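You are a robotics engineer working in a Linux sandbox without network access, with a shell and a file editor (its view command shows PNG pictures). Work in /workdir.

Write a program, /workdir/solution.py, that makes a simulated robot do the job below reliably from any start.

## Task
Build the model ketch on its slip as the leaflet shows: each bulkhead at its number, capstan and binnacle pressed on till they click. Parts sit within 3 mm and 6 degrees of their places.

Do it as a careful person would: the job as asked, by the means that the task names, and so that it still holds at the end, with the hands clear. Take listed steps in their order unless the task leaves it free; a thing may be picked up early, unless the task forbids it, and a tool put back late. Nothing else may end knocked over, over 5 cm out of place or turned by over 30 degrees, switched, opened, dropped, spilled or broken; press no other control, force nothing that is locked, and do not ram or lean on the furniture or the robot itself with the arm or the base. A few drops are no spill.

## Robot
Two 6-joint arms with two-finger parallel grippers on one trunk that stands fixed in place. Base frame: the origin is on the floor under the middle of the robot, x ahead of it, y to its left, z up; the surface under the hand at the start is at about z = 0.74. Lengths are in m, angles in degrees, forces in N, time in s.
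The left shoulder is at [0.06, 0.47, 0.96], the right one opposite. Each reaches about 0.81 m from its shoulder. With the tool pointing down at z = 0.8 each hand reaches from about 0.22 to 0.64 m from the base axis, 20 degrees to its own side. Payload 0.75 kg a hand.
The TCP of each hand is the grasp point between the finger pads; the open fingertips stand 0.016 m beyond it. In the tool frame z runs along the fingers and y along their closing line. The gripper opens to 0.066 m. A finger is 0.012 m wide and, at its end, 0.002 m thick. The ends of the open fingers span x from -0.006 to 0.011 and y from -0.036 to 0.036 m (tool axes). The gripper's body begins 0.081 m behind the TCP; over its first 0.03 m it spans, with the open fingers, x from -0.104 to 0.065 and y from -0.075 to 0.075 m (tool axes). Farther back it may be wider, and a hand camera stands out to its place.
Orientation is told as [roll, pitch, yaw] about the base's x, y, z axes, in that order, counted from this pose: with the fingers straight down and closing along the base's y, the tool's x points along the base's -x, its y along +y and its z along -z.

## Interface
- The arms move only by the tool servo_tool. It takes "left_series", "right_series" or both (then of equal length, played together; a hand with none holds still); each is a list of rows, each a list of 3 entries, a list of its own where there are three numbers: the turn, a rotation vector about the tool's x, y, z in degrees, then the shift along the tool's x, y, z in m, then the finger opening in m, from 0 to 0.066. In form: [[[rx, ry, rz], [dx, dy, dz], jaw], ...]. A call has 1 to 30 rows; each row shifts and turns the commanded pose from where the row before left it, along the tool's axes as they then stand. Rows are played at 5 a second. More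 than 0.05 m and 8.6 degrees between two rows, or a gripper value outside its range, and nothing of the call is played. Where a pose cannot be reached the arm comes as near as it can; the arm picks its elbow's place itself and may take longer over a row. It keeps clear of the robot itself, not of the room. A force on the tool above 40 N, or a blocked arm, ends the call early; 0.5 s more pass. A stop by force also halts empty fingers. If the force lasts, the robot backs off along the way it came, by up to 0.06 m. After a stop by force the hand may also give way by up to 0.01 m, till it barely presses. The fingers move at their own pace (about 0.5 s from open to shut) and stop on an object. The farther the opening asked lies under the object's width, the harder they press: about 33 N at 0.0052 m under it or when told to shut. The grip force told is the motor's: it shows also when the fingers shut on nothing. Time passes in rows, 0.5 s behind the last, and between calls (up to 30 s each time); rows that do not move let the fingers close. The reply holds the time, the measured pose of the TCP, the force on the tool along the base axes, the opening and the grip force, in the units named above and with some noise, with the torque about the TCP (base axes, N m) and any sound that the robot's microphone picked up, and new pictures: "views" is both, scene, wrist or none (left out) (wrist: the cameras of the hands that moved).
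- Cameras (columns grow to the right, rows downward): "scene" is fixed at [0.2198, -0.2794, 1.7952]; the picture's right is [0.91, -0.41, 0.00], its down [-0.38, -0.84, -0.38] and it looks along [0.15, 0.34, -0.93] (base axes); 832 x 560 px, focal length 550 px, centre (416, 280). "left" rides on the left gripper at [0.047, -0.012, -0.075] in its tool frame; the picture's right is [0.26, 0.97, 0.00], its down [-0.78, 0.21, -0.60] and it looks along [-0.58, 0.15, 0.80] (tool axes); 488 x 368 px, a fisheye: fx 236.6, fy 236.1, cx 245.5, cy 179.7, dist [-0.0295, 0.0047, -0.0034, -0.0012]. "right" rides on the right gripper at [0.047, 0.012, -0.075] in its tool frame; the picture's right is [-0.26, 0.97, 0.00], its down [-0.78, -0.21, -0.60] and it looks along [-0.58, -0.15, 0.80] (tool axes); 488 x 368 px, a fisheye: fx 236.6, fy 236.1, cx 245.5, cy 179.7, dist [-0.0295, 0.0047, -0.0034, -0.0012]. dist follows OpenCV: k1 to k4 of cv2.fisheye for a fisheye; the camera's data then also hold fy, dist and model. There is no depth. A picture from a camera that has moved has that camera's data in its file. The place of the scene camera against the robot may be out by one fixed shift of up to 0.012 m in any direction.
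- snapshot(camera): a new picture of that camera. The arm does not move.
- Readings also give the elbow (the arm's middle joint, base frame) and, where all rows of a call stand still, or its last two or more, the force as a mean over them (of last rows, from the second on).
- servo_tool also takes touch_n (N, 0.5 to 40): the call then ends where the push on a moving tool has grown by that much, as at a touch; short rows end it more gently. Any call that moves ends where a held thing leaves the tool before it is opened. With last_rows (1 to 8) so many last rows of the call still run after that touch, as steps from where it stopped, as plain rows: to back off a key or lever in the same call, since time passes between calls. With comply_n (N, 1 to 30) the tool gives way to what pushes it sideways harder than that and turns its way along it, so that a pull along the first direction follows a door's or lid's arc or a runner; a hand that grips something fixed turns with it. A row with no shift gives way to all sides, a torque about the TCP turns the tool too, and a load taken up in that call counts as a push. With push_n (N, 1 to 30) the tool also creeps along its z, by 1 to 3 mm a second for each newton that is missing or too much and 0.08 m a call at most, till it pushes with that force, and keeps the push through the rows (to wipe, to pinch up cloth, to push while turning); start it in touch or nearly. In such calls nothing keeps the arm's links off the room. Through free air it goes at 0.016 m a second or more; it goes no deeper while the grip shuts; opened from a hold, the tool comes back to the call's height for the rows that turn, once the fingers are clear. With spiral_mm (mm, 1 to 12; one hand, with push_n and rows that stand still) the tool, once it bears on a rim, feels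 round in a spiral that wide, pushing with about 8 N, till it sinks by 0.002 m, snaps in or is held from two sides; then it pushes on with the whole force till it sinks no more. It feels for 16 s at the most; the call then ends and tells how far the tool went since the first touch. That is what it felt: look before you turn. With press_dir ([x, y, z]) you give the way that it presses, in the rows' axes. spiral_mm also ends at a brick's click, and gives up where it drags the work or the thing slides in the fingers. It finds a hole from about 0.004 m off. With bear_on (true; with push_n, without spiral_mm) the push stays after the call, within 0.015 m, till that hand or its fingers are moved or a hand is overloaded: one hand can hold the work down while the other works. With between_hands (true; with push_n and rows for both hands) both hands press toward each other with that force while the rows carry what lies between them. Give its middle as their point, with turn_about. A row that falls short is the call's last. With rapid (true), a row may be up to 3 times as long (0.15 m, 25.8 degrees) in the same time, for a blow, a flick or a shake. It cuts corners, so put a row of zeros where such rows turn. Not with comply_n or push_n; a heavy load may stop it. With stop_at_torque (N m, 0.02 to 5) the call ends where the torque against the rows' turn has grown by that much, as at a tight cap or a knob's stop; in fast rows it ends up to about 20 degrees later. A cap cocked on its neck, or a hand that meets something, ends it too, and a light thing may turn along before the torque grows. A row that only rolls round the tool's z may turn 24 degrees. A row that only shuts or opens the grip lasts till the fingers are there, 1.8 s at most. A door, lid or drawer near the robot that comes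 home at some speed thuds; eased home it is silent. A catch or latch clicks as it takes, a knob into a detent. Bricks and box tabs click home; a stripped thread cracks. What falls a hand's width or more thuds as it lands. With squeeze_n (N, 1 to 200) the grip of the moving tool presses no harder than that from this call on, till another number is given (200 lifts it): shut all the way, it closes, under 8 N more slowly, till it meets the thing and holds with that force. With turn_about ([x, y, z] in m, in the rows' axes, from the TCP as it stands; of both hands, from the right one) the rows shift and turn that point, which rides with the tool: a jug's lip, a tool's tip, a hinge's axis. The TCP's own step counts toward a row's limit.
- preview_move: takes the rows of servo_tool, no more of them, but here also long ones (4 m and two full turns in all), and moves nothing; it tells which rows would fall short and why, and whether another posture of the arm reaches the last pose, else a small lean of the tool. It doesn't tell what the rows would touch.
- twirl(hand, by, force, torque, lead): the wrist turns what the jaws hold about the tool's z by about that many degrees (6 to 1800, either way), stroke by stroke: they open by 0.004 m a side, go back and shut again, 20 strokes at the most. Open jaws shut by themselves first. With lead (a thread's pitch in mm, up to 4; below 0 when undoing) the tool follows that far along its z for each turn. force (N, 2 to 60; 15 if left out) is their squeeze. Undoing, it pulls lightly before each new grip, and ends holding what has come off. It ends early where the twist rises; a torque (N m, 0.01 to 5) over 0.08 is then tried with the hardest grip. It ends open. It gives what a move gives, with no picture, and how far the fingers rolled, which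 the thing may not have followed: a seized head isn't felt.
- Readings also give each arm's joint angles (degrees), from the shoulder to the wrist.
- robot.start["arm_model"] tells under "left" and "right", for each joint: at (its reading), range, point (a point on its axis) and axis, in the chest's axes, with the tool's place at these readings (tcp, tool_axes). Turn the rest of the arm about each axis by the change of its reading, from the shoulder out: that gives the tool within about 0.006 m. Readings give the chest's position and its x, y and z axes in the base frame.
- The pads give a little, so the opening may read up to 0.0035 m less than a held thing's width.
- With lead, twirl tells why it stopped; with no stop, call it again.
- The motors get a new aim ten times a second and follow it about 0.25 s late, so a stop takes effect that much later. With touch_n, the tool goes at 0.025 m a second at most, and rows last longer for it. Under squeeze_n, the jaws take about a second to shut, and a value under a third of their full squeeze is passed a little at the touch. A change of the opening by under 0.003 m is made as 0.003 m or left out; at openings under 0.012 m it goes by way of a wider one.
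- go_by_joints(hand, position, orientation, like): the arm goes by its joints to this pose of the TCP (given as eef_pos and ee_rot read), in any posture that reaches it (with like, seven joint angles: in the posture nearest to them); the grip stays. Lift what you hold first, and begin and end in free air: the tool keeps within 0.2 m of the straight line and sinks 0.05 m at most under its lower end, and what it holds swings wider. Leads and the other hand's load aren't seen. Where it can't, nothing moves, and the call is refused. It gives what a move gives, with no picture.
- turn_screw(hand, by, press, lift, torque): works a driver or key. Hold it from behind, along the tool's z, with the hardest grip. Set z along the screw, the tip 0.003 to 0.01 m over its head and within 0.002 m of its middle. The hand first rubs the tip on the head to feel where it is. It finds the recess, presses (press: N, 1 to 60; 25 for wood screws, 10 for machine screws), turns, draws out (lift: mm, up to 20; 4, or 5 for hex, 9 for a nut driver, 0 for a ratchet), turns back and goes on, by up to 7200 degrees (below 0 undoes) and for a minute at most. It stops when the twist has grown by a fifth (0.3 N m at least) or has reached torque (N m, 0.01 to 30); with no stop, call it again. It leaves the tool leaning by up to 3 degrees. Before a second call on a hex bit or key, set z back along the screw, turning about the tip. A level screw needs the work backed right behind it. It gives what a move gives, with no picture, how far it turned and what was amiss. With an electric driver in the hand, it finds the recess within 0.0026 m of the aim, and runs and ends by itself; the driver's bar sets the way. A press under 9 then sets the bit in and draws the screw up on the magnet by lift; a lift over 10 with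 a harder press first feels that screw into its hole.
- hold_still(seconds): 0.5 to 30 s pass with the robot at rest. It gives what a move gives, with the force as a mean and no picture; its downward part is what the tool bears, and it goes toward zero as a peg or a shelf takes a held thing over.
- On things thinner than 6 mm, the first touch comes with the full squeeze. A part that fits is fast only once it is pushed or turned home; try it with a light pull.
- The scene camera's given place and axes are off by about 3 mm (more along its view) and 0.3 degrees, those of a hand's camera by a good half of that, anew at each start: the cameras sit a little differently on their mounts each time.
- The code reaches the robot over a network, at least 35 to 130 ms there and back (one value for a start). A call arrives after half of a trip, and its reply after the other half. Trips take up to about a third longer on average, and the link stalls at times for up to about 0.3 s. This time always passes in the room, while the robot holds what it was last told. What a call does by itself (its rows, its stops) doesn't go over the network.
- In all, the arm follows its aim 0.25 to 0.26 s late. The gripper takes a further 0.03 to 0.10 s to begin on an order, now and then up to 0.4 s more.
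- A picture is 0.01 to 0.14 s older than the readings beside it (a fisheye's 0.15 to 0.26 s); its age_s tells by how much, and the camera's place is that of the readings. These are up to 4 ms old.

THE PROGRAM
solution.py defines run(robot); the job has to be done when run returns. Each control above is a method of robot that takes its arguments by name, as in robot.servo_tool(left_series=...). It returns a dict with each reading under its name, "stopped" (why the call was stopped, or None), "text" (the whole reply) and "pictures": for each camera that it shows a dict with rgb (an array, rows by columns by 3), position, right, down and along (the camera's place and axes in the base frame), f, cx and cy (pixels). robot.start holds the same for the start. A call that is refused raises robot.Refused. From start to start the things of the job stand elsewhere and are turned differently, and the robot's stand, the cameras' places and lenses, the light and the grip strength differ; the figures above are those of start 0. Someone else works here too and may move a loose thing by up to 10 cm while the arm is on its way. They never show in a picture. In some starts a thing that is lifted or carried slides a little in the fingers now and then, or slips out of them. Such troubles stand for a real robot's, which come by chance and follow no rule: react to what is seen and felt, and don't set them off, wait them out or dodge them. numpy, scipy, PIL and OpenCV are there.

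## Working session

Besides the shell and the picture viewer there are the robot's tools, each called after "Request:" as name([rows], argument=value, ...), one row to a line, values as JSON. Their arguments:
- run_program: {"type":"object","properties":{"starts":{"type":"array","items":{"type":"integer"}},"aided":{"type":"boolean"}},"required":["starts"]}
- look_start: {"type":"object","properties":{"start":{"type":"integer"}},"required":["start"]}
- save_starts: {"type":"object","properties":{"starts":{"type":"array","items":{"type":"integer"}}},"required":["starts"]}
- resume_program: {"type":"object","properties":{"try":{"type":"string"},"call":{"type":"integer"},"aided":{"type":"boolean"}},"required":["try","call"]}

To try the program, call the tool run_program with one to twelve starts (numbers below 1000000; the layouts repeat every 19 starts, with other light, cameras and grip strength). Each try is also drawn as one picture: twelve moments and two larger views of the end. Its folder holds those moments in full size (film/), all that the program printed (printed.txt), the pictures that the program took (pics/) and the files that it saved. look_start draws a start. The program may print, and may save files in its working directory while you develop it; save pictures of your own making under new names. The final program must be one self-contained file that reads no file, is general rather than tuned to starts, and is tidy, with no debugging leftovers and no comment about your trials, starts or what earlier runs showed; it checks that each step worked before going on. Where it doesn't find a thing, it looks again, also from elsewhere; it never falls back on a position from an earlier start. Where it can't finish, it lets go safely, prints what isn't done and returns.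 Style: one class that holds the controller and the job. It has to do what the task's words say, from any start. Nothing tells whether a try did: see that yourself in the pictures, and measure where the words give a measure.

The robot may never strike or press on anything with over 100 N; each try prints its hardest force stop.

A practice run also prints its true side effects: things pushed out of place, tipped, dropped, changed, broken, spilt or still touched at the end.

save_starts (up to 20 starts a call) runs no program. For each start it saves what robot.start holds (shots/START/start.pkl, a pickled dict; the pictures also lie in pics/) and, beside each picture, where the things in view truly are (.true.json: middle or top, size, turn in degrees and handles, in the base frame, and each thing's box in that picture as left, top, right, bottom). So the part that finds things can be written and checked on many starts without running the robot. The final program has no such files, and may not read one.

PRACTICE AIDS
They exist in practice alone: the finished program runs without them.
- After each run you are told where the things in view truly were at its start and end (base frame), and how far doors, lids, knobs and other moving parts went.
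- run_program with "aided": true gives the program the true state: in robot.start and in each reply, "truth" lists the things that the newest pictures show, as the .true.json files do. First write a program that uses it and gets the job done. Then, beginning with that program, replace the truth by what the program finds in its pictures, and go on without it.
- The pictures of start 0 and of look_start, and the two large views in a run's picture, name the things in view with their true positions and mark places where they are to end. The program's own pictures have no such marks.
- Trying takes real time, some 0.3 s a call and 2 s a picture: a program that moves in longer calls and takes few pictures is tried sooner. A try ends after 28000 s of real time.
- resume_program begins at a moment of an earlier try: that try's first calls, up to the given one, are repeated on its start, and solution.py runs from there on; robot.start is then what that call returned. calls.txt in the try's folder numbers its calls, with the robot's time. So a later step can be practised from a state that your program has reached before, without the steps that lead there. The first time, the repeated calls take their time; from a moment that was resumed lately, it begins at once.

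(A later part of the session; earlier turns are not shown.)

```bash
cd /workdir && mkdir -p bak/ctx16 && cp src/*.py bak/ctx16/ && for m in black autopep8 yapf pycodestyle; do python3 -c "import $m" 2>/dev/null && echo have $m; done; for n in 120 125 130 140; do echo $n $(cat src/*.py | awk -v n=$n 'length>n' | wc -l); done; cat src/arm.py src/kit.py
```

```text
120 108
125 51
130 29
140 5


# ---------------------------------------------------------------- arms
# Six joints, counted as on the right arm. Lengths of the hand's parts are in mm, h running back from the TCP.

JOINT_AXES = (Z, Y, Y, Z, Y, Z)
LINKS = np.array([(0, 0, 0), (0.05955, 0, 0.3), (0, 0, 0.3), (0, 0, 0), (0, 0, 0), (0, 0, 0.1997)])
JOINT_LOW, JOINT_HIGH = np.array([(-120, -50, 27, -150, 14, -168), (120, 68, 150, 150, 120, 168)]) * DEG
STIFFNESS = np.array([43, 265, 227, 10.4, 37, 10.4])
REST = np.array([0, -32, 120, 0, 85, 0]) * DEG
UPRIGHT = np.array([0, -14, 105, 0, 85, 0]) * DEG
ASIDE = np.array([-110, 20, 64, 0, 85, 0]) * DEG
WIDEST = 0.066
FINGERTIP = 17 * MM
PADS = pose(Z * 0.01)
IN_HAND = (1.3 * MM, 0.8 * MM, 1.3 * MM), (DEG, 2 * DEG, 1.5 * DEG), PADS[:3, 3]
FINGERS_DOWN = np.diag([-1.0, 1.0, -1.0])


def arm_frames(shoulder, q):
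    """A point on each joint's axis, the axes, and the poses of the upper arm, the forearm and the tool."""
    place, axes, links = shoulder, np.eye(3), []
    for angle, axis, link in zip(q, JOINT_AXES, LINKS):
        axes = axes @ turn(axis * angle)
        links.append(pose(place, axes))
        place = place + axes @ link
    return Record(points=np.array([T[:3, 3] for T in links]), upper=links[1], forearm=links[3], tool=pose(place, axes),
                  axes=np.array([T[:3, :3] @ axis for T, axis in zip(links, JOINT_AXES)]))


def solve_joints(shoulder, tools):
    """The joint angles for poses of the tool, elbow up; the arm is stretched toward a pose that is too far."""
    x, y, z = np.moveaxis(tools[..., :3, 3] - tools[..., :3, :3] @ LINKS[5] - shoulder, -1, 0)
    upper, fore, crook = np.linalg.norm(LINKS[1]), LINKS[2, 2], np.arctan2(LINKS[1, 0], LINKS[1, 2])
    span = np.clip(np.sqrt(x * x + y * y + z * z), 0.05, upper + fore - 1e-6)
    waist = np.arctan2(y, x)
    lean = np.arctan2(np.hypot(x, y), z) - crook - np.arccos((upper ** 2 + span ** 2 - fore ** 2) / (2 * upper * span))
    elbow = crook + np.arccos((span ** 2 - upper ** 2 - fore ** 2) / (2 * upper * fore))
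    a, b, c = np.moveaxis(tools[..., :3, :3], (-2, -1), (0, 1))
    a, b = np.cos(waist) * a + np.sin(waist) * b, np.cos(waist) * b - np.sin(waist) * a
    a, c = np.cos(lean + elbow) * a - np.sin(lean + elbow) * c, np.cos(lean + elbow) * c + np.sin(lean + elbow) * a
    return np.stack([waist, lean, elbow, np.arctan2(b[2], a[2]), np.arccos(np.clip(c[2], -1, 1)),
                     np.arctan2(c[1], -c[0])], -1)


def joint_room(q):
    """How far the joints are from the ends of their working range."""
    return np.minimum(q - JOINT_LOW, JOINT_HIGH - q).min(-1)


def sweep(shoulder, q0, q1):
    """Roughly how far the hand's parts travel between two postures."""
    step = np.abs(q1 - q0)
    tools = [arm_frames(shoulder, q).tool[:3, 3] for q in (q0, (q0 + q1) / 2, q1)]
    return np.linalg.norm(np.diff(tools, axis=0), axis=1).sum() + 0.15 * np.linalg.norm(step)


def joint_leads(q):
    """How far the motors' aim has to lie beyond the joints for them to move down and up their range."""
    heavy = np.sin(max(q[1], 0))
    return (np.array([-0.12, -1.7 - 1.7 * heavy, -0.7, -0.15, -0.15, -0.15]) * DEG,
            np.array([0.15, -0.05 - 0.4 * heavy, -0.05, 0.15, 0.15, 0.15]) * DEG)


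def read_pose(place, angles):
    return pose(place, Rotation.from_euler('xyz', angles, degrees=True).as_matrix() @ FINGERS_DOWN)


def hand_blocks(opening):
    """Convex blocks that cover the fingers and the gripper's body, in the tool's frame."""
    def hull(*sections):
        return np.array([(x, y, -h) for h, xs, ys in sections for x in xs for y in ys], float)

    finger = [hull((-17.5, (-4, 7), (0, 2.5)), (0, (-10, 10), (0, 9.5)), (30, (-24, 15), (3, 25)), (46, (-29, 17), (5, 30))),
              hull((31, (10, 17), (4, 30)), (39, (10, 27), (4, 30)), (50, (10, 27), (4, 30)), (57, (10, 22), (4, 30))),
              hull((46, (-29, 22), (5, 31)), (76, (-21, 21), (5, 31)))]
    fingers = [(points + Y * opening / 2 / MM) * (1, side, 1) for points in finger for side in (-1, 1)]
    body = [hull((near, xs, (-half, half)), (far, xs, (-half, half))) for near, far, xs, half in (
        (71, 100, (-37, 25), 75), (68, 100, (25, 66), 36), (100, 135, (-37, 25), 37), (83, 130, (-104, -35), 25),
        (135, 230, (-35, 35), 35))]
    return fingers + body


JOINT_OFFSETS = np.array([1.2, 1.0, 1.0, 3.0, 2.0, 3.0]) * DEG
JOINT_WOBBLE = np.array([0.06, 0.08, 0.1, 0.2, 0.2, 0.2]) * DEG
HAND_CAMERA_ERROR = np.repeat([0.12 * MM, 0.08 * DEG], 3)
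SCENE_CAMERA_ERROR = np.repeat([2.5 * MM, 0.4 * DEG], 3)


@lru_cache(maxsize=64)
def hand_screen(opening, own):
    """What a hand hides from its own camera, or from another."""
    blocks = hand_blocks(opening)[:7] if own else hand_blocks(opening)
    margin = 1.5 if own else 3.0
    corners = margin * np.array([(x, y, z) for x in (-1, 1) for y in (-1, 1) for z in (-1, 1)])
    return join(*[screen((points[:, None] + corners).reshape(-1, 3)) for points in blocks])


def hand_solids():
    blocks = [block(points) for points in hand_blocks(0)]
    return solid(blocks[0:6:2]), solid(blocks[1:6:2]), solid(blocks[6:], 8 * MM), solid(FOREARM.blocks, 12 * MM)


FOREARM = box(-36, 36, -36, 36, -330, 30)
UPPER_LINK = join(box(-22, 80, -42, 42, 250, 330), box(-12, 12, -22, 22, 0, 250))
HAND = hand_solids()
UPPER_ARM = solid(box(-22, 85, -50, 50, 170, 325).blocks, 20 * MM)
STAND = solid(join(box(-230, 185, -610, 610, 700, 850), *[box(-60, 165, y - 105, y + 105, 850, 890) for y in (-470, 470)]).blocks, 12 * MM)
UNSEEN = solid(join(box(150, 1000, -800, 800, 700, 950), box(-300, 1000, 635, 700, 700, 1500)).blocks, 0.05)


def hand_bodies(tool, opening):
    """The fingers and the gripper's body as (solid, pose)."""
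    side = tool[:3, 1] * opening / 2
    return [(HAND[0], shifted(tool, -side)), (HAND[1], shifted(tool, side)), (HAND[2], tool)]


def way_in(tool, width):
    """The hand's bodies on the last of its way along the fingers to a thing so wide."""
    opening = min(width + 0.014, WIDEST)
    return [body for back in (0, 0.02, 0.04) for body in hand_bodies(tool @ pose(-Z * back), opening)]


def hands_gap(giver, held_width, taker, width):
    """How far the hands keep apart when one takes a thing from the other."""
    return clearance(way_in(taker, width), hand_bodies(giver, min(held_width + 0.014, WIDEST)), 0.012, 3 * MM)


# ---------------------------------------------------------------- the kit
# Sizes in mm. Each thing's frame has its origin in the middle of its foot, z up and x toward the bow.

TABLE = 0.74
MAT = 8
STATIONS = 116 - 42.0 * np.arange(7)
HALF_BEAMS = (25, 40, 49, 53, 51, 45, 35)
RACK_PLACES = 44.0 * np.arange(-3, 4)
KEEL_TOP, DECK_TOP, HATCH_TOP = 85.7, 4.0, 16.2
BOW_PIN, STERN_PIN = 95.0, -115.0
FORE_STEP, AFT_STEP = 53.0, -73.0
SIDE_VIEW = (X, Z, -Y)
NUMBER_COLOURS = ('red', 'orange', 'yellow', 'green', 'blue', 'purple', 'white')


def pin(x, radius, foot, top):
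    return lathe([(radius, foot), (radius, top - 2.7), (0.56 * radius, top)], x, 0, 12, True)


def rounded(half_x, half_y, radius):
    angle = np.radians([0, 30, 60, 90])
    corner = np.c_[half_x - radius + radius * np.cos(angle), half_y - radius + radius * np.sin(angle)]
    return np.r_[corner, corner[::-1] * (-1, 1), -corner, corner[::-1] * (1, -1)]


def slip_shape():
    top, low = KEEL_TOP, 59.8
    body = [(-157, low), (-157, 54.5), (-147, 16), (137, 16), (155.5, 50.5), (157.4, low)]
    stem = [(166.2, 101.8), (153.2, 101.8), (149.1, top)]
    slots = [(x + side * half, z) for x in STATIONS
             for side, half, z in ((1, 4.3, top), (1, 3.07, top - 2.5), (1, 3.07, low),
                                   (-1, 3.07, low), (-1, 3.07, top - 2.5), (-1, 4.3, top))]
    ends = np.r_[152.5, STATIONS, -160.4]
    teeth = [rectangle(a + 3.4, b - 3.4, low, top) for a, b in zip(ends[1:], ends)]
    pieces = [box(-189.6, 189.6, -50.15, 50.15, 0, 16),
              prism(body[1:5] + stem + slots + [(-157, top)], -2.91, 2.91, SIDE_VIEW,
                    [body, stem + [body[-1], (149.1, low)]] + teeth)]
    for side in (-1, 1):
        pieces += [mark(rectangle(x - 12.14, x + 12.14, side * 23.77, side * 48.05), 16) for x in STATIONS]
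        pieces += [box(-151, 139.7, side * 2.91, side * 4.0, 16, 29.1), box(-151, 139.7, side * 2.91, side * 18.1, 16, 17.4)]
        pieces += [box(x - 8.86, x + 8.86, side * 2.91, side * 8.8, 52, top) for x in (FORE_STEP, AFT_STEP)]
    return join(*pieces, pin(BOW_PIN, 2.5, top, 101), pin(STERN_PIN, 2.5, top, 101))


def rack_shape():
    ribs = [box(x + side * 3.45, x + side * 9.6, -35.1, 35.1, MAT, 20.4) for x in RACK_PLACES for side in (-1, 1)]
    return join(prism(rounded(159.8, 79.7, 6), 0, MAT), *ribs)


def board_shape():
    return join(prism(rounded(164.8, 109.7, 6), 0, MAT), box(72, 148, -81, -55, MAT, 30))


def bench_room():
    """The bench's slab, the wall at its left end, and the room that the leaflet, the cloths and the next bench take up."""
    leaflet = prism([(-45, 0), (110, 280), (400, 280), (400, 0)], -240, 220, SIDE_VIEW)
    cloths = prism([(50, 0), (75, 55), (400, 55), (400, 0)], -600, 600, SIDE_VIEW)
    return join(box(-900, 900, -1200, 700, -50, 0), box(-900, 900, 592, 700, 0, 900), leaflet, cloths, box(-150, 400, -1200, -630, 0, 140))


def bulkhead_shape(beam):
    side = [(3.1, 24), (3.1, 3), (4.5, 0), (12, 0), (0.56 * beam, 11.6), (0.924 * beam, 34.7), (beam, 50)]
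    wing = side[1:] + [(3.1, 50)]
    parts = [wing, [(-y, z) for y, z in wing], rectangle(-4, 4, 24, 50)]
    plate = prism(side + [(-y, z) for y, z in side[::-1]], -3.1, 3.1, (Y, Z, X), parts)
    tabs = [mark(rectangle(-12, 12, 27.7, 50), 3.1, (Y, Z, face)) for face in (X, -X)]
    return join(plate, *tabs, mark(rectangle(-3.1, 3.1, -12, 12), 50))


def deck_shape():
    side = [(149.4, 3), (137, 13.3), *zip(STATIONS, HALF_BEAMS), (-155, 29)]
    holes = [mark(circle(x, 0, r), DECK_TOP) for x, r in ((STERN_PIN, 2.8), (BOW_PIN, 3.4), (AFT_STEP, 5.3), (FORE_STEP, 5.3))]
    pins = [pin(x, 2.8, DECK_TOP, 13.2) for x in (-49, -27)] + [pin(x, 2.3, HATCH_TOP, 23.5) for x in (7, 29)]
    return join(prism(side + [(x, -y) for x, y in side[::-1]], 0, DECK_TOP),
                box(-0.8, 37.2, -15, 15, DECK_TOP, HATCH_TOP), *holes, *pins)


def cabin_shape():
    roof = [(20.6, 22.5), (-20.6, 22.5)] + [(20.6 * y, 26.4 - 2.5 * y * y) for y in np.linspace(-1, 1, 7)]
    portholes = [mark(circle(x, 12.7, 2.9, 10), 19, (X, Z, face)) for x in (-12, 0, 12) for face in (Y, -Y)]
    return join(box(-21, 21, -19, 19, 0, 22.5), prism(roof, -22.7, 22.7, (Y, Z, X)), *portholes)


def dinghy_shape():
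    angle = np.arange(24) * np.pi / 12
    along, across = np.cos(angle), np.sign(np.sin(angle)) * np.abs(np.sin(angle)) ** 1.34
    rings = [np.c_[a * along, b * across, np.full(24, z)]
             for a, b, z in ((23.4, 12.1, 0), (24, 12.55, 3), (23.6, 12.4, 7), (22.9, 10.4, 11), (21, 4.4, 15.6))]
    return join(loft(rings, True), box(-20.8, 20.8, -0.9, 0.9, 15.6, 16))


def capstan_shape():
    profile = [(11, 0), (11, 3.7), (7.6, 7), (7.2, 18), (10.9, 18.01), (10.9, 24), (5.5, 25.5), (0.5, 26)]
    return join(lathe(profile), mark(circle(0, 0, 3.4), 0, (Y, X, -Z)))


def binnacle_shape():
    profile = [(9, 0), (9, 3), (6.7, 3.01), (6.7, 20.2), (8.9, 20.21), (8.9, 24), (7.6, 28), (5.1, 30.8), (0.5, 32.1)]
    return join(lathe(profile), mark(circle(0, 0, 2.5), 0, (Y, X, -Z)))


def mast_shape(height, collar):
    return join(lathe([(5, 0), (5, 60), (4.5, collar), (3.4, height)], count=16),
                lathe([(8.2, collar - 1.4), (8.2, collar + 1.4)], count=16), lathe([(4.4, height), (4.4, height + 2.4)], count=16))


def coat(colour, shape, count=24, key=False, outlined=False, cover=()):
    """Points of one colour, spread over those faces of a shape that no block covers. A key is a spot to search for,
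    which may lie at any of its anchors; an outlined coat is not surrounded by its colour."""
    faces = [(b.corners[hull.simplices], hull.equations[:, :3]) for b in shape.blocks for hull in [ConvexHull(b.corners)]]
    corners, normals = (np.concatenate(v) for v in zip(*faces))
    area = np.linalg.norm(np.cross(corners[:, 1] - corners[:, 0], corners[:, 2] - corners[:, 0]), axis=1)
    for b in [*shape.blocks, *cover]:
        area[((corners.mean(1) + 0.1 * MM * normals) @ b.normals.T + b.offsets < 0).all(1)] = 0
    face = np.searchsorted(np.cumsum(area), (np.arange(count) + 0.5) / count * area.sum())
    points = np.einsum('nk,nkd->nd', np.random.default_rng(0).dirichlet((1, 1, 1), count), corners[face])
    corners = corners.reshape(-1, 3)
    corners = corners[ConvexHull(corners).vertices]
    centre = (corners.min(0) + corners.max(0)) / 2
    return Record(colour=colour, points=points, normals=normals[face], corners=corners[::len(corners) // 50 + 1], key=key,
                  outlined=outlined, area=area.sum() / 2, centre=centre, anchors=centre[None], size=np.median(np.ptp(corners, axis=0)))


def make_coats():
    """The colours by which each thing is found."""
    def mat(x, y, *more):
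        rim = [box(-x, x, side * (y - 9), side * y, 7, 8) for side in (-1, 1)] + [box(side * (x - 7), side * x, -y, y, 7, 8) for side in (-1, 1)]
        return [coat('mat', join(*rim), 120, True, True), *more]

    def mast(height, collar):
        shaft = coat('spar', lathe([(4.5, 0), (3.4, height)], count=8), 60, True, True)
        shaft.anchors = np.outer(np.arange(6, height, 12) * MM, Z)
        return [shaft, coat('white', lathe([(8.2, collar - 1.4), (8.2, collar + 1.4)], count=8), 16, True, True)]

    squares = [coat(colour, box(x - 11, x + 11, side * 25, side * 47, 15.9, 16), 12, colour in ('red', 'blue'))
               for x, colour in zip(STATIONS, NUMBER_COLOURS) for side in (-1, 1)]
    coats = {'bench': [coat('bench', box(-395, -380, -596, 596, -1, 0), 120)],
             'slip': squares + [coat('brown', join(box(-188, -160, -50, 50, 15.9, 16), box(160, 188, -50, 50, 15.9, 16)), 80)],
             'rack': mat(159.8, 79.7, coat('wood', join(*[box(x - 9, x + 9, -34, 34, 20, 20.4) for x in RACK_PLACES]), 40)),
             'board': mat(164.8, 109.7, coat('wood', box(72, 148, -81, -55, 29.9, 30)), coat('mat', box(-150, 60, -75, -25, 7.9, 8), 60)),
             'deck': [coat('mahogany', box(-0.8, 37.2, -15, 15, DECK_TOP, HATCH_TOP), 40, True, True),
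                      coat('wood', Record(blocks=deck_shape().blocks[:1]), 120, outlined=True)],
             'capstan': [coat('iron', capstan_shape(), 80, True, True)],
             'binnacle': [coat('brass', binnacle_shape(), 80, True, True)],
             'cabin': [coat('white', box(-22.7, 22.7, -20.4, 20.4, 25.9, 26), 80, True, True),
                       coat('mahogany', box(-21, 21, -18.8, 18.8, 0, 22.6), 40, True, True, cabin_shape().blocks[1:])],
             'dinghy': [coat('white', Record(blocks=dinghy_shape().blocks[:1]), 80, True, True)],
             'short mast': mast(136, 106.2), 'tall mast': mast(186, 142.9)}
    for k, (colour, beam) in enumerate(zip(NUMBER_COLOURS, HALF_BEAMS)):
        legs = [box(-3.1, 3.1, side * 5, side * 0.5 * beam, 14, 26) for side in (-1, 1)]
        wings = [box(-3.1, 3.1, side * 14, side * 0.9 * beam, 36, 48) for side in (-1, 1)]
        coats[f'bulkhead {k + 1}'] = [coat(colour, box(-3.1, 3.1, -12, 12, 27.7, 50), 48, True, True), coat('wood', join(*legs, *wings), 30)]
    return coats


def pinches(point, closing, width, tilts, depths, cost=0.0, ahead=-Z):
    """Grasps as (pose, width, cost). They close along a line through a point; the fingers point ahead but for a tilt
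    about that line, and their tips reach by one of the depths beyond the point."""
    grasps = []
    for tilt in tilts:
        along = turn(closing * tilt * DEG) @ ahead
        for across in (closing, -closing):
            axes = np.column_stack([np.cross(across, along), across, along])
            unseen = 0.3 * (axes[:2, 0] @ point[:2] > 0)
            grasps += [(pose((point + along * (depth - FINGERTIP / MM)) * MM, axes), width * MM,
                        cost + unseen + 0.6 * (min(abs(tilt), 90) / 60) ** 2 + 0.06 * (depths[0] - depth))
                       for depth in depths]
    return grasps


def slip_ends():
    """The grasps of the keel's ends, which stay free under the deck."""
    grasps = pinches((161, 0, 94), Y, 6, (0, 20, 40, 60), (6,)) + pinches((-152, 0, 46), Y, 6, (-42, -50, -60), (5,))
    return np.array([tool for tool, _, _ in grasps])


def stances(shape, downs):
    """The poses in which a shape lies on a level top with one of these directions down."""
    corners = np.concatenate([b.corners for b in shape.blocks])
    tips = [Rotation.align_vectors([-Z], [down])[0].as_matrix() for down in downs]
    middle = (corners.min(0) + corners.max(0)) / 2
    return np.array([pose(np.r_[-(tip @ middle)[:2], -(corners @ tip[2]).min()], tip) for tip in tips])


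def make_kit():
    """The bases and the parts, the parts in the leaflet's order."""
    tilts, steep = (0, 12, 25, 35, 45), (0, 15, 28, 40, 52, 65, 78, 90, 110, 135)
    both = tilts + tuple(-tilt for tilt in tilts[1:])

    def kind(shape, grasps=(), turns=1, host=None, x=0, z=0, entry=(0, 0), downs=(-Z,), clicks=False, twin=None, store=None,
             places=(), least=0.5, top=None):
        """A thing looks the same in so many turns about its z, and much the same when turned over by twin. A part has its
        seat on a host; entry tells how high over the seat it is still clear of it, and how high it is already caught.
        Its store is a base with places that hold such parts. At least that share of its edges shows in a picture. Its top
        is the point on which it can be pressed."""
        turns = np.array([flat_pose(0, 0, 0, 2 * np.pi * k / turns) for k in range(turns)])
        poses, widths, costs = map(np.array, zip(*grasps or [(np.eye(4), 0, 0)]))
        return dict(shape=shape, solid=solid(shape.blocks), turns=turns, stances=stances(shape, downs), host=host,
                    grasps=Record(poses=turns[:, None] @ poses, widths=widths, costs=costs),
                    seat=pose((x * MM, 0, z * MM)), entry=entry[0] * MM, caught=entry[1] * MM, clicks=clicks,
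                    twin=twin, store=store, places=np.array([pose(np.multiply(place, MM)) for place in places]), least=least,
                    top=Z * shape.a[:, 2].max() if top is None else np.array(top) * MM)

    def bulkhead(x, beam):
        grasps = [grasp for y in (18, 25) if y < beam - 6
                  for grasp in pinches((0, y, 41), X, 6, (10, 0, -15, -25, -35, -45), (8, 5), 0.02 * (y - 18))]
        grasps += pinches((0, 18, 41), X, 6, (-70, -110, -150), (6,), 0.5) + pinches((0, 8, 25), Z, 50, (0, 25, -25), (1.5, -0.5), 1, -X)
        return kind(bulkhead_shape(beam), grasps, 2, 'slip', x, KEEL_TOP - 50, (50, 19), (X, -X, -Z), store='rack')

    def fitting(shape, head, width, x):
        height = shape.a[:, 2].max() / MM
        grasps = pinches((0, 0, head), Y, width, steep, (11, 8, 5)) + pinches((0, 0, 2), Y, width, (0, 35, 70, 95, 120), (6, 3.5), 1, Z)
        grasps += pinches((0, 0, height / 2), Z, height, (0, 25, -25), (6, 3.5), 1, -X)
        return kind(shape, grasps, 16, 'slip', x, KEEL_TOP + DECK_TOP, (12, 6), (-Z, X, -X, Z), True, pose(Z * height * MM, turn(X * np.pi)),
                    least=0.35)

    def mast(height, collar, x):
        grasps = pinches((0, 0, collar + 15), Y, 8.4, steep, (12, 4), collar / 80)
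        grasps += [grasp for z in (70, collar - 24) for grasp in pinches((0, 0, z), Y, 9.6, steep[3:], (12, 3.5), (z - 70) / 50)]
        return kind(mast_shape(height, collar), grasps, 16, 'deck', x, 56 - KEEL_TOP, (34, 24), (-X,), store='board', least=0.4)

    handles = ((11, 6), (-31, 6), (FORE_STEP, 17.7), (AFT_STEP, 17.7))
    kit = {'bench': dict(kind(bench_room()), shape=mark(rectangle(-395.8, 395.8, -596.6, 596.6), 0)),
           'slip': kind(slip_shape(), [g for x, w in handles for g in pinches((x, 0, 78), Y, w, both, (12, 7), abs(x) / 60)]),
           'rack': kind(rack_shape(), [g for x in RACK_PLACES for g in pinches((x, 0, 17), X, 19, both, (7, 4), abs(x) / 100)],
                        places=[(x, 0, MAT) for x in RACK_PLACES]),
           'board': kind(board_shape(), twin=flat_pose(0, 0, 0, np.pi), places=[(85, -68, MAT), (135, -68, MAT)])}
    kit |= {f'bulkhead {k + 1}': bulkhead(x, beam) for k, (x, beam) in enumerate(zip(STATIONS, HALF_BEAMS))}
    hatch = pinches((18, 0, 12), Y, 30, both, (6, 3)) + pinches((18, 0, 12), X, 38, both, (6, 3))
    house = [grasp for closing, roof, walls in ((X, 45.4, 42), (Y, 40.8, 38)) for grasp in
             pinches((0, 0, 24), closing, roof, tilts + (60, 80), (12, 7)) + pinches((0, 0, 8), closing, walls, (0, 30, 60, 90), (6,), 1, Z)]
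    holds = [(6, Y, 25, (3.5, 2), 0), (6, Y, 25, (0.5,), 3)] + [(4.5, X, 47.5, (d,), 4.5 - 0.8 * d) for d in (5.5, 4, 2.5, 1, -0.5)]
    boat = [grasp for z, closing, width, *more in holds for grasp in pinches((0, 0, z), closing, width, tilts + (60,), *more)]
    boat += pinches((0, 0, 3), Y, 25.5, (0, 30, 60), (5,), 1, Z) + pinches((0, 0, 3), X, 47.5, (0, 30, 60), (5,), 1, Z)
    kit['deck'] = kind(deck_shape(), hatch, 1, 'slip', 0, KEEL_TOP, (16, 10), twin=flat_pose(36 * MM, 0, 0, np.pi),
                       top=(18, 0, HATCH_TOP))
    kit['capstan'] = fitting(capstan_shape(), 20, 22, BOW_PIN)
    kit['binnacle'] = fitting(binnacle_shape(), 23, 18, STERN_PIN)
    kit['cabin'] = kind(cabin_shape(), house, 2, 'deck', -38, DECK_TOP, (10, 4.5), (-Z, X, Y, Z), twin=flat_pose(0, 0, 0, np.pi / 2))
    kit['dinghy'] = kind(dinghy_shape(), boat, 2, 'deck', 18, HATCH_TOP + 1.6, (6.5, 2.5), (-Z, Z))
    kit['short mast'] = mast(136, 106.2, AFT_STEP)
    kit['tall mast'] = mast(186, 142.9, FORE_STEP)
    coats = make_coats()
    return {name: dict(fields, coats=coats[name], keys=[coat for coat in coats[name] if coat.key]) for name, fields in kit.items()}
```

```bash
cd /workdir && cat src/seek.py src/world.py src/move.py
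```

```text
# ---------------------------------------------------------------- finding things by their colours
# A colour is given against the bench's wood, in logarithms, by its ranges of red less green, blue less green and brightness.

PALETTE = {'bench': ((-0.05, 0.05), (-0.07, 0.07), (-0.7, 0.3)),
           'wood': ((0.0, 0.14), (-0.28, -0.06), (-1.0, 0.2)), 'mat': ((-0.5, -0.3), (0.0, 0.13), (-1.0, -0.2)),
           'brown': ((0.16, 0.26), (-0.15, -0.02), (-0.7, 0.0)), 'mahogany': ((0.18, 0.4), (-0.28, 0.1), (-1.7, -0.55)),
           'iron': ((-0.18, 0.0), (0.1, 0.3), (-1.8, -0.55)), 'brass': ((-0.25, 0.3), (-1.2, -0.42), (-1.5, 0.3)),
           'spar': ((0.12, 0.27), (-0.38, -0.19), (-0.9, 0.1)), 'white': ((-0.14, -0.05), (0.14, 0.25), (-0.25, 0.7)),
           'red': ((0.5, 0.95), (0.0, 0.2), (-1.1, 0.0)), 'orange': ((0.27, 0.42), (-0.62, -0.33), (-1.2, 0.0)),
           'yellow': ((-0.04, 0.1), (-1.15, -0.5), (-1.2, 0.1)), 'green': ((-0.85, -0.45), (-0.4, -0.18), (-1.1, -0.2)),
           'blue': ((-0.85, -0.4), (0.42, 0.65), (-1.0, 0.1)), 'purple': ((0.05, 0.25), (0.5, 0.9), (-1.0, 0.0))}


def alike(first, second):
    """Whether two colours of the palette overlap."""
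    return all(a[0] < b[1] and b[0] < a[1] for a, b in zip(PALETTE[first], PALETTE[second]))


def grid_points(*axes):
    return np.stack(np.meshgrid(*axes, indexing='ij'), -1).reshape(-1, len(axes))


def balance(view):
    """Express a picture's colours against the wood in it, and note where it shows nothing but the hands."""
    pixels = project(view, grid_points(np.arange(0.25, 0.65, 0.01), np.arange(-0.6, 0.6, 0.01), [TABLE]))
    shades = np.log(sample(view.smooth, pixels[in_picture(view, pixels)]) + 10)
    red, green, blue = shades.T
    wood = shades[(0 < red - green) & (red - green < 0.3) & (0.08 < green - blue) & (green - blue < 0.6) & (green > 4)]
    tones = np.log(view.smooth + 10) - (np.median(wood, 0) if len(wood) > 20 else np.log([170, 148, 115]))
    view.tones = np.dstack([tones[..., 0] - tones[..., 1], tones[..., 2] - tones[..., 1], tones.mean(2)]).astype(np.float32)
    height, width = view.rgb.shape[:2]
    pixels = grid_points(np.arange(1.5, height, 4), np.arange(1.5, width, 4))[:, ::-1]
    far = view.pose[:3, 3] + pixel_rays(view, pixels) * (0.2 if view.fisheye else 1.1)
    free = (in_picture(view, pixels, 2) & in_sight(view, far)).reshape(height // 4, width // 4)
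    view.free = cv2.resize(free.astype(np.float32), (width, height))


def colour_map(view, colour):
    """How much each pixel looks like a colour of the palette."""
    if colour not in view.maps:
        if not hasattr(view, 'tones'):
            balance(view)
        miss = (view.tones - np.clip(view.tones, *np.float32(PALETTE[colour]).T)) / np.float32((0.05, 0.05, 0.15))
        view.maps[colour] = np.exp(-np.sum(miss ** 2, 2) / 2) * view.free + 0.25 * (1 - view.free)
    return view.maps[colour]


def spots(views, key, points, taken, count):
    """Those of the points where the pictures best show a spot of the key's colour and size; taken are coats of
    other things, as arrays of corners."""
    score = 0
    for view in views:
        shown = colour_map(view, key.colour) * view.free
        for corners in taken:
            outline = cv2.convexHull(np.clip(project(view, corners), -1e4, 1e4).astype(np.int32))
            cv2.polylines(cv2.fillConvexPoly(shown, outline, 0), [outline], True, 0, 5)
        width = 0.3 * key.size * view.focal[0] / np.linalg.norm(points.mean(0) - view.pose[:3, 3])
        shown = cv2.GaussianBlur(shown, (0, 0), width) - key.outlined * (key.size < 0.1) * cv2.GaussianBlur(shown, (0, 0), 2.5 * width)
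        pixels = project(view, points)
        score = score + np.sqrt(np.maximum(sample(shown, pixels), 0) * in_picture(view, pixels))
    found = []
    while len(found) < count and score.max() > 0.1:
        found.append(points[score.argmax()])
        score = score * (np.linalg.norm(points - found[-1], axis=1) > min(0.6 * key.size, 0.03))
    return found


def coat_scores(views, coats, poses):
    """How well the pictures' colours agree with a thing at each of the poses; at most 1."""
    if len(poses) > 1000:
        return np.concatenate([coat_scores(views, coats, some) for some in np.array_split(poses, len(poses) // 1000 + 1)])
    axes, origins = poses[:, :3, :3], poses[:, None, :3, 3]
    angles = np.arange(12) * np.pi / 6
    total = weights = 1e-6
    for view, coat in ((view, coat) for view in views for coat in coats):
        def shown(points):
            return sample(colour_map(view, coat.colour), project(view, points @ axes.transpose(0, 2, 1) + origins))

        sight = unit((view.pose[:3, 3] - origins) @ axes - coat.centre)
        slant = np.maximum(np.sum(coat.normals * sight, 2), 0)
        facing = np.minimum(3 * slant, 1)
        score = np.sum(facing * shown(coat.points), 1) / (facing.sum(1) + 1e-6)
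        if coat.outlined:
            first = unit(np.cross(sight, (0.5, 0.6, 0.7)))
            ways = np.cos(angles)[:, None] * first + np.sin(angles)[:, None] * np.cross(sight, first)
            margin = 1.5 * MM + 0.04 * coat.size + 0.8 * np.linalg.norm(origins - view.pose[:3, 3], axis=2, keepdims=True) / view.focal[0]
            ring = coat.corners[np.argmax(ways @ coat.corners.T, 2)] + margin * ways
            score = score - shown(np.concatenate([ring, (ring + np.roll(ring, 1, 1)) / 2], 1)).mean(1)
        weight = np.sqrt(slant.mean(1) * coat.area) * (2 if coat.key else 1)
        total, weights = total + weight * score, weights + weight
    return total / weights


def scatter(thing, poses, spread, random):
    """The poses, each shifted and turned about the thing's middle by a random step of the spread."""
    steps, out = random.normal(size=(len(poses), spread.shape[1])) @ spread.T, poses.copy()
    out[:, :3, :3] = Rotation.from_rotvec(steps[:, 3:]).as_matrix() @ poses[:, :3, :3]
    out[:, :3, 3] += steps[:, :3] + (poses - out)[:, :3, :3] @ thing.solid.centre
    return out


def climb(views, thing, poses, spread, keep):
    """Take the poses whose colours agree best and improve them by random steps; gives them best first, with their scores."""
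    random = np.random.default_rng(0)
    poses = poses[np.argsort(-coat_scores(views, thing.coats, poses))[:keep]]
    for scale in (1, 1, 0.6, 0.6, 0.35, 0.2):
        trials = scatter(thing, np.repeat(poses, 24, 0), scale * spread, random)
        trials[::24] = poses
        scores = coat_scores(views, thing.coats, trials).reshape(-1, 24)
        poses, scores = trials[scores.argmax(1) + 24 * np.arange(len(scores))], scores.max(1)
    return poses[np.argsort(-scores)], np.sort(scores)[::-1]


def distinct(thing, poses, shift, angle):
    """The indices of the poses that are not like an earlier one."""
    kept = []
    for k, T in enumerate(poses):
        same = (np.trace((T @ thing.turns)[:, :3, :3] @ poses[j, :3, :3].T, axis1=1, axis2=2).max() > 1 + 2 * np.cos(angle)
                and np.linalg.norm(apply(T, thing.solid.centre) - apply(poses[j], thing.solid.centre)) < shift for j in kept)
        if not any(same):
            kept.append(k)
    return kept


def poses_at(point, key, tips, count):
    """Poses that put a key at the point, with the thing tipped in the given ways and turned in so many; a long key
    takes more turns."""
    count *= 1 + len(key.anchors) // 3
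    yaws = np.array([turn(Z * 2 * np.pi * k / count) for k in range(count)])
    poses = np.tile(np.eye(4), (len(key.anchors), len(tips), count, 1, 1))
    poses[..., :3, :3] = yaws @ np.array(tips)[:, None]
    poses[..., :3, 3] = point - np.einsum('a...ij,aj->a...i', poses[..., :3, :3], key.anchors)
    return poses.reshape(-1, 4, 4)


def play_of(shift, angle):
    """A spread of shifts along the base's axes and turns about them."""
    return swing(np.eye(4), np.zeros(3), shift, angle)


def recognise(views, thing, poses, spread, others):
    """Fit a thing's edges from each of the poses; gives the fit whose edges and colours agree best."""
    def ranked(starts, reaches, spacing):
        fits = []
        for T in starts:
            about = spread.copy()
            about[:3] += np.cross(spread[3:].T, -T[:3, :3] @ thing.solid.centre).T
            fits.append(fit_shape(views, thing.shape, T, about, others, reaches, spacing=spacing))
        for fit, score in zip(fits, coat_scores(views, thing.coats, np.array([fit.pose for fit in fits]))):
            fit.score = score
        return sorted(fits, key=lambda fit: -fit.merit - 0.3 * fit.score)

    poses = np.array([fit.pose for fit in ranked(poses, (8, 5), 4.0)])
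    poses = poses[distinct(thing, poses, 3 * MM, 10 * DEG)[:5]]
    if thing.twin is not None:
        poses = np.r_[poses, poses[:2] @ thing.twin]
    best = ranked(poses, (5, 3, 2, 2), 2.5)[0]
    if best.share > 0.75 or best.score < 0.25:
        return best
    poses = scatter(thing, np.array([best.pose] * 8), 0.6 * spread, np.random.default_rng(0))
    return ranked([best.pose, *poses], (6, 4, 3, 2, 2), 2.5)[0]


def any_attitude(views, thing, key, point, others):
    """Fit a thing whose key is at the point, however it is turned."""
    if len(thing.turns) > 2:
        tips = [turn(X * angle * DEG) for angle in range(0, 181, 30 if len(key.anchors) == 1 else 10)]
    else:
        downs = [down for down in grid_points(*[(-1, 0, 1)] * 3) if 0 < np.abs(down).sum() < 3]
        tips = [Rotation.align_vectors([-Z], [down])[0].as_matrix() for down in downs]
    poses, _ = climb(views, thing, poses_at(point, key, tips, 16), play_of(2 * MM, 0), 300)
    poses = poses[distinct(thing, poses, 1, 20 * DEG)[:48]]
    if thing.solid.radius > 0.036:
        poses, _ = climb(views, thing, poses, play_of(2 * MM, 8 * DEG), 24)
    return recognise(views, thing, poses, play_of(3 * MM, 15 * DEG), others)


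def any_slide(views, thing, tool, grip, others):
    """Fit a held thing that may have slid and swung between the fingers."""
    steps = grid_points(*[np.arange(-9, 10, 3) * MM] * 2, np.arange(-48, 49, 6) * DEG)
    poses = np.array([tool @ PADS @ pose((x, 0, z), turn(Y * angle)) @ inverse(PADS) @ grip for x, z, angle in steps])
    scores = coat_scores(views, thing.coats, poses) - np.sum((steps * (20, 20, 0.3)) ** 2, 1)
    poses = poses[np.argsort(-scores)[:200]]
    poses = poses[distinct(thing, poses, 4 * MM, 8 * DEG)[:24]]
    return recognise(views, thing, np.r_[poses, [tool @ grip]], play_of(2 * MM, 5 * DEG), others)


def astray(T, goal):
    """How far a base stands from a goal, with its turn counted as a length."""
    return np.linalg.norm(difference(T, goal) * (1, 1, 0, 0, 0, 0.12))


def skew_of(tool, width, shares):
    """A change of a grasp, in the tool's frame, by shares of what leaves each finger at its side of a thing so wide."""
    up = tool[2, :3]
    turns = unit(np.cross(Y, up)) * min(6 * MM / width, 35 * DEG), Y * 8 * DEG, up * min(13 * MM / width, 48 * DEG)
    return PADS @ pose(np.array([shares[0], 0, shares[1]]) * 3 * MM, turn(shares[2:] @ turns)) @ inverse(PADS)


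def aim_off(tries):
    """Where to aim beside the measured seat after so many tries that landed on its rim."""
    return (tries > 1) * 0.9 * MM * np.array([np.cos(2.4 * tries), np.sin(2.4 * tries), 0])


SNAGS = 4


class KetchBuilder:
    """Builds the ketch: keeps an estimate of the arms, cameras and things, plans the moves and does the job."""

    def __init__(self, robot):
        self.robot = robot
        self.troubles = RuntimeError, LookupError, ValueError, robot.Refused
        self.cov = np.zeros((0, 0))
        self.nodes = []
        self.task, self.troubled = None, False
        self.arms = {name: self.add_arm(name) for name in ('left', 'right')}
        self.read(robot.start)
        self.scene = self.add_node(name='scene', arm=None, error=SCENE_CAMERA_ERROR)
        self.put(self.scene, None, make_view(robot.start['pictures']['scene']).told, 8 * MM, 0.3 * DEG)
        self.things = {name: self.add_node(name=name, known=False, lost=True, touched=False, clicked=False, pressed=0,
                                           sights=(), tries=0, picks=0, snags=0, stock=0, share=0, **kind)
                       for name, kind in make_kit().items()}
        self.bench, self.slip, self.rack, self.board, *self.parts = self.things.values()
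        self.deck = self.things['deck']

    # ------------------------------------------------------------ the estimate
    # Cameras and things hang on an arm, on one another or on the room. One Kalman filter holds the errors of them all
    # and of the arms' joint readings, so every picture of a known thing also calibrates the arm that took it.

    def add_node(self, size=6, **fields):
        slots = np.arange(size) + len(self.cov)
        self.cov = np.pad(self.cov, (0, size))
        self.nodes.append(Record(slots=slots, parent=None, local=np.eye(4), **fields))
        return self.nodes[-1]

    def add_arm(self, name):
        start = self.robot.start
        model, chest = start['arm_model'][name], np.array(start['chest position'])
        tool = read_pose(start[name + '_eef_pos'], start[name + '_ee_rot'])
        arm = self.add_node(12, name=name, shoulder=chest + model['point'][1], errors=np.zeros((2, 6)), q=None,
                            aim=tool, synced=False, jaw=WIDEST, held=None, calibrated=False)
        self.cov[arm.slots, arm.slots] = np.r_[JOINT_OFFSETS, JOINT_WOBBLE] ** 2
        lens = make_view(start['pictures'][name])
        arm.camera = self.add_node(name=name, arm=arm, lens=lens, error=HAND_CAMERA_ERROR)
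        self.put(arm.camera, arm, inverse(tool) @ lens.told, 1.5 * MM, 0.2 * DEG)
        return arm

    def read(self, reply):
        """Take in the readings of a reply."""
        for name, arm in self.arms.items():
            self.set_joints(arm, read_pose(reply[name + '_eef_pos'], reply[name + '_ee_rot']))
            arm.width = reply[name + '_width']
        if self.task and any(sound in reply['text'] for sound in ('snap', 'click')):
            self.task.clicked = True
        self.reply = reply

    def set_joints(self, arm, tool):
        """The part of a joint's error that depends on the posture is forgotten as the arm moves."""
        q = solve_joints(arm.shoulder, tool)
        kept = 1.0 if arm.q is None else np.exp(-np.linalg.norm(q - arm.q) / (60 * DEG))
        slots = arm.slots[6:]
        self.cov[slots] *= kept
        self.cov[:, slots] *= kept
        self.cov[slots, slots] += (1 - kept ** 2) * JOINT_WOBBLE ** 2
        arm.errors[1] *= kept
        arm.q = q

    @staticmethod
    def joints(arm):
        """The true joint angles."""
        return arm.q + arm.errors.sum(0)

    def place(self, node):
        if node is None:
            return np.eye(4)
        if hasattr(node, 'shoulder'):
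            return arm_frames(node.shoulder, self.joints(node)).tool
        return self.place(node.parent) @ node.local

    def put(self, node, parent, local, shift, angle, pivot=None):
        """Start a node's estimate afresh; shift and angle are its standard deviations in the parent's axes."""
< truncated lines 285-392 >
...       for first in range(0, len(rows), 30):
            self.read(self.robot.servo_tool(**{arm.name + '_series': rows[first:first + 30]}, **options))
            if self.reply['stopped'] or 'out of reach' in self.reply['text']:
                for halted in self.arms.values() if self.reply['stopped'] else [arm]:
                    halted.aim, halted.synced = arm_frames(halted.shoulder, halted.q).tool, False
                raise RuntimeError(f"the {arm.name} arm stopped short: {self.reply['stopped'] or 'out of reach'}")

    def sync(self, arm):
        """Rows are steps from the motors' aim, which a stop resets and a move by joints makes known."""
        if not arm.synced:
            aim = arm_frames(arm.shoulder, arm.q + joint_leads(arm.q)[0] / 2).tool
            angles = Rotation.from_matrix(aim[:3, :3] @ FINGERS_DOWN).as_euler('xyz', degrees=True)
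            with suppress(self.robot.Refused):
                self.read(self.robot.go_by_joints(hand=arm.name, position=aim[:3, 3].tolist(), orientation=angles.tolist(),
                                                  like=list(self.reply[arm.name + '_joint angles'])))
                arm.aim, arm.synced = aim, True

    def follow(self, arm, path, **options):
        """Move through true joint angles, with the leads that the joints need."""
        here, lead, aims = self.joints(arm), solve_joints(arm.shoulder, arm.aim) - arm.q, []
        for q in path:
            lead, here = np.clip(lead + 8 * (q - here), *joint_leads(q)), q
            aims.append(arm_frames(arm.shoulder, q - arm.errors.sum(0) + lead).tool)
        self.play(arm, aims, **options)

    def glide(self, arm, *goals, pace=0.012, **options):
        """Move the tool along straight lines, by pace in each row."""
        here, path = self.place(arm), []
        for goal in goals:
            step = difference(goal, here)
            count = int((np.linalg.norm(step[:3]) + 0.15 * np.linalg.norm(step[3:])) / pace) + 1
            path += [nudged(here, step * k / count) for k in range(1, count + 1)] + [goal]
            here = goal
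        self.follow(arm, solve_joints(arm.shoulder, np.array(path)), **options)

    def set_jaw(self, arm, opening, **options):
        if opening != arm.jaw:
            arm.jaw = opening
            self.play(arm, [], rest=2, **options)

    def bodies(self, arm, q=None, opening=None):
        """The hand, the arm and what the hand holds, as (solid, pose)."""
        frames = arm_frames(arm.shoulder, self.joints(arm) if q is None else q)
        held = [(arm.held.solid, frames.tool @ arm.held.local)] if arm.held else []
        links = [(HAND[3], frames.forearm), (UPPER_ARM, frames.upper)]
        return hand_bodies(frames.tool, arm.width if opening is None else opening) + links + held

    def obstacles(self, *but):
        """The room and the things that no hand holds."""
        held = [arm.held for arm in self.arms.values()]
        fixed = [STAND] + [UNSEEN] * (not self.board.known)
        return [(thing.solid, self.place(thing)) for thing in self.known(*but, *held)] + [(body, np.eye(4)) for body in fixed]

    def raised(self, arm, q, shift):
        """The posture with the tool shifted, and drawn in as far as it takes to stay within reach."""
        tool = shifted(arm_frames(arm.shoulder, q).tool, shift)
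        inward = -np.array([np.cos(q[0]), np.sin(q[0]), 0])
        postures = solve_joints(arm.shoulder, np.array([shifted(tool, inward * k * 0.02) for k in range(8)]))
        return np.clip(postures[np.argmax(joint_room(postures) > 0)], JOINT_LOW, JOINT_HIGH)

    def find_route(self, arm, end, margin=0.022, slack=0.0):
        """Postures to pass on the way to the end, with straight moves of the joints between them. Where the start or the
        end is tighter than the margin, the gap has to grow with the distance from it, beyond a slack."""
        start, obstacles = self.joints(arm), self.obstacles() + self.bodies(self.other(arm))
        opening = arm.width if arm.held else min(arm.width, arm.jaw)
        tight = [(q, clearance(self.bodies(arm, q, opening), obstacles, margin)) for q in (start, end)]
        tight = [(q, gap) for q, gap in tight if gap < margin]

        def free(q):
            need = min([margin] + [gap - 2 * MM + 0.2 * max(sweep(arm.shoulder, q, near) - slack, 0) for near, gap in tight])
            return clearance(self.bodies(arm, q, opening), obstacles, margin, need) >= need

        def ways_out(q):
            back = -arm_frames(arm.shoulder, q).tool[:3, 2]
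            shifts = [Z * 0.04, Z * 0.09, Z * 0.16, Z * 0.24, back * 0.07, back * 0.14, back * 0.1 + Z * 0.1]
            shifts += [(x, y, 0.14) for x, y in circle(0, 0, 0.05, 6)] * bool(slack)
            return [self.raised(arm, q, shift) for shift in shifts] + [np.r_[q[0], folded[1:5], q[5]] for folded in (REST, UPRIGHT)]

        @lru_cache(maxsize=None)
        def length(a, b):
            return sweep(arm.shoulder, stops[a], stops[b])

        @lru_cache(maxsize=None)
        def passable(a, b):
            shares = np.linspace(1, 0, int(length(a, b) / 0.02) + 2, endpoint=False)
            return all(free(stops[a] + share * (stops[b] - stops[a])) for k in (0, 2, 1, 3) for share in shares[k::4])

        stops = [start, *ways_out(start), *ways_out(end), end]
        last, half = len(stops) - 1, len(stops) // 2
        routes = [sorted({0, a, b, last}) for a in range(half) for b in range(half, last + 1)]
        for route in sorted(routes, key=lambda route: sum(map(length, route, route[1:])) + 0.03 * len(route)):
            if all(map(passable, route, route[1:])):
                return [stops[k] for k in route[1:]]
        return None

    def travel(self, arm, goal, jaw=None):
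        """Bring the arm to a posture, or its tool to a pose, keeping clear of everything. If a new opening is given, the
        fingers have the narrower one on the way."""
        self.sync(arm)
        end, other = goal if goal.ndim == 1 else solve_joints(arm.shoulder, goal), self.other(arm)
        jaw = arm.jaw if jaw is None else jaw
        arm.jaw = min(arm.jaw, jaw)
        route = clearance(self.bodies(arm, end), self.bodies(other), 0.03) >= 0.03 and self.find_route(arm, end)
        if not route and not self.resting(other) and goal is not REST:
            self.rest(other)
            route = self.find_route(arm, end)
        route = route or self.find_route(arm, end, 0.02, 0.07) or self.find_route(arm, end, 0.01, 0.2)
        if not route:
            raise RuntimeError(f'no free way for the {arm.name} arm')
        here, path = self.joints(arm), []
        for q in route:
            count = int(max(sweep(arm.shoulder, here, q) / 0.045, np.linalg.norm(q - here) / (7 * DEG))) + 2
            path += list(np.linspace(here, q, count + 1)[1:]) + [q]
            here = q
        self.follow(arm, path)
        self.set_jaw(arm, jaw)

    def resting(self, arm):
        return np.abs(self.joints(arm) - REST).max() < 8 * DEG

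    def rest(self, arm):
        if not self.resting(arm):
            self.travel(arm, REST)

    # ------------------------------------------------------------ fine moves
    # They come in from above and from one side, so that no joint has to turn back through its friction.

    def tool_for(self, arm, node, goal):
        """The pose of the tool that brings the node, which is the arm or rides on it, to the goal."""
        return goal if node is arm else goal @ inverse(node.local)

    def drifts(self, arm):
        """The outward direction, and how far the wrist goes that way for its descent when only the shoulder, or only
        the elbow, bends."""
        q = self.joints(arm)
        points, outward = arm_frames(arm.shoulder, q).points, np.array([np.cos(q[0]), np.sin(q[0]), 0])
        return outward, *[(points[4] - point)[2] / ((points[4] - point) @ outward) for point in points[1:3]]

    def close_in(self, arm, node, goal, height, angle=0.6 * DEG):
        """Bring the node to the given height over the goal."""
        tool = self.tool_for(arm, node, goal)
        outward, shoulder, elbow = self.drifts(arm)
        slope = -outward * (max((shoulder + elbow) / 2, -0.3) if shoulder > 0.03 else 0.3) - 0.3 * np.cross(Z, outward)
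        self.glide(arm, shifted(tool, Z * (height + 0.034) + slope * 0.027), shifted(tool, Z * (height + 0.02) + slope * 0.014))
        for _ in range(3):
            error = difference(tool, self.place(arm))[3:]
            if np.linalg.norm(error) < angle:
                break
            self.play(arm, [nudged(arm.aim, np.r_[0, 0, 0, error])])
        while self.height(node, goal) > height + 0.4 * MM:
            left = self.height(node, goal) - height
            step = min(left, 3.5 * MM if left > 7 * MM else 2.5 * MM)
            self.step_down(arm, node, shifted(goal, slope * max(left - step - 4 * MM, 0)), step)
            if self.lag(arm) > 7 * MM:
                raise RuntimeError(f'the {arm.name} hand met something on its way down')

    def height(self, node, goal):
        return self.place(node)[2, 3] - goal[2, 3]

    @staticmethod
    def lag(arm):
        """How far the arm is held back from going down; it pushes with about 1 N for each mm."""
        free = arm_frames(arm.shoulder, arm.q + np.r_[0, joint_leads(arm.q)[1][1], -0.4 * DEG, 0, 0, 0]).tool
        return free[2, 3] - arm.aim[2, 3]

    def step_down(self, arm, node, goal, step, gain=0.8):
        """One step down that also steers the node over the goal."""
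        miss = gain * (goal[:3, 3] - self.place(node)[:3, 3]) * (1, 1, 0)
        outward, _, elbow = self.drifts(arm)
        miss += outward * max(min(elbow, 0) * step - miss @ outward, 0)
        self.play(arm, [shifted(arm.aim, miss - Z * step)], rest=0, stride=5 * MM)

    def lower(self, arm, node, goal, height, push, step=3 * MM, gain=0.6):
        """Go down to a height over the goal, unless the arm is held back by push; tells whether it got there."""
        while self.height(node, goal) > height + 0.4 * MM:
            if self.lag(arm) > push:
                return False
            self.step_down(arm, node, goal, min(step, self.height(node, goal) - height + 0.4 * MM), gain)
        return True

    def centre(self, arm, node, goal, height, miss, steps):
        """Steer the node to within miss of the line over the goal, as long as it is higher than height."""
        for _ in range(steps):
            if np.linalg.norm(difference(self.place(node), goal)[:2]) > miss and self.height(node, goal) > height:
                self.step_down(arm, node, goal, 0.2 * MM)

    def reach_in(self, arm, goal, steps):
        """Go the last bit along the fingers, in short steps that each correct the one before."""
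        self.glide(arm, goal @ pose(-Z * (steps + 2) * 7 * MM), goal @ pose(-Z * steps * 7 * MM), pace=0.008)
        for left in reversed(range(steps)):
            miss = difference(goal @ pose(-Z * left * 7 * MM), self.place(arm))[:3]
            if np.linalg.norm(miss) > 0.018:
                raise RuntimeError(f'the {arm.name} fingers met something')
            self.play(arm, [shifted(arm.aim, 0.8 * miss)], stride=5 * MM)

    def press(self, arm, tool, force):
        """Add to the push straight down. Each joint is led by as much as it will give, and the tool is kept over its pose."""
        frames = arm_frames(arm.shoulder, self.joints(arm))
        motions = np.c_[np.cross(frames.axes, frames.tool[:3, 3] - frames.points), frames.axes]
        miss = difference(tool, frames.tool) * (1, 1, 0, 1, 1, 1)
        self.play(arm, [nudged(arm.aim, 0.5 * miss - force * (motions[:, 2] / STIFFNESS) @ motions)], rest=0, stride=8 * MM)

    def ease(self, arm):
        """Stop pushing down."""
        if self.lag(arm) > 3 * MM:
            self.play(arm, [shifted(arm.aim, Z * (self.lag(arm) - 2 * MM))], rest=0, stride=8 * MM)

    # ------------------------------------------------------------ choosing where to look from

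    def viewpoint(self, arm, point, things, sights=(), ranges=(0.13, 0.18, 0.25), avoid=(), along=np.zeros(3)):
        """A posture from which the arm's camera sees much of the things at the point; if it can, it looks along the
        given line and far from the earlier sights. None if there is no such posture."""
        lens, mount, other = arm.camera.lens, arm.camera.local, self.other(arm)
        azimuth, rise, reach = (v.ravel() for v in np.meshgrid(np.arange(0, 360, 20) * DEG, np.radians([18, 33, 50, 70]), ranges))
        sight = -np.c_[np.cos(azimuth) * np.cos(rise), np.sin(azimuth) * np.cos(rise), np.sin(rise)]
        ahead = unit(Z * 0.17 - mount[:3, 3])
        own = np.array([unit(np.cross(Y, ahead)), np.cross(ahead, unit(np.cross(Y, ahead))), ahead])
        level = unit(np.cross(Z, sight))
        roll = np.arange(8)[:, None, None] * np.pi / 4
        first = np.cos(roll) * level + np.sin(roll) * np.cross(sight, level)
        tools = np.tile(np.eye(4), (8, len(sight), 1, 1))
        tools[..., :3, :3] = np.stack([first, np.cross(sight, first), np.broadcast_to(sight, first.shape)], -1) @ own
        tools[..., :3, 3] = point - sight * reach[:, None] - tools[..., :3, :3] @ mount[:3, 3]
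        q = solve_joints(arm.shoulder, tools)
        cost = 0.15 * np.linalg.norm(q - self.joints(arm), axis=-1) + sum(2.5 * (sight @ s) ** 2 for s in sights)
        cost -= 2 * np.minimum(np.abs(sight @ along), 0.75) + np.minimum(np.sin(rise), 0.7)
        fresh = (sight @ np.reshape(sights, (-1, 3)).T < 0.88).all(1)
        cost = np.where((joint_room(q - arm.errors.sum(0)) > 4 * DEG) & fresh, cost, np.inf)
        obstacles = self.obstacles() + self.bodies(other) + list(avoid)
        options = []
        for k in np.argsort(cost.min(0) + np.log(reach)):
            rolls = (r for r in np.argsort(cost[:, k]) if np.isfinite(cost[r, k]))
            r = next((r for r in rolls if clearance(self.bodies(arm, q[r, k], WIDEST), obstacles, 0.03, 0.03) >= 0.03), None)
            if r is not None:
                lens.pose = tools[r, k] @ mount
                lens.screens = [(hand_screen(WIDEST, True), tools[r, k]), *self.screens(other)]
                worth = 0.0 if things else -np.log(reach[k])
                for thing in things:
                    place = self.place(thing)
                    edges = edge_points(lens, thing.shape, place, self.shapes(thing), 6)
                    near = np.exp(-(np.linalg.norm(apply(place, edges.points) - point, axis=1) / 0.08) ** 2)
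                    worth += np.log(near.sum() + 1)
                options.append((cost[r, k] - worth, r, k))
                if len(options) == 20:
                    break
        return q[min(options)[1:]] if options else None

    def sight(self, camera, point):
        return unit(point - self.place(camera)[:3, 3])

    def middle(self, thing):
        return apply(self.place(thing), thing.solid.centre)
```

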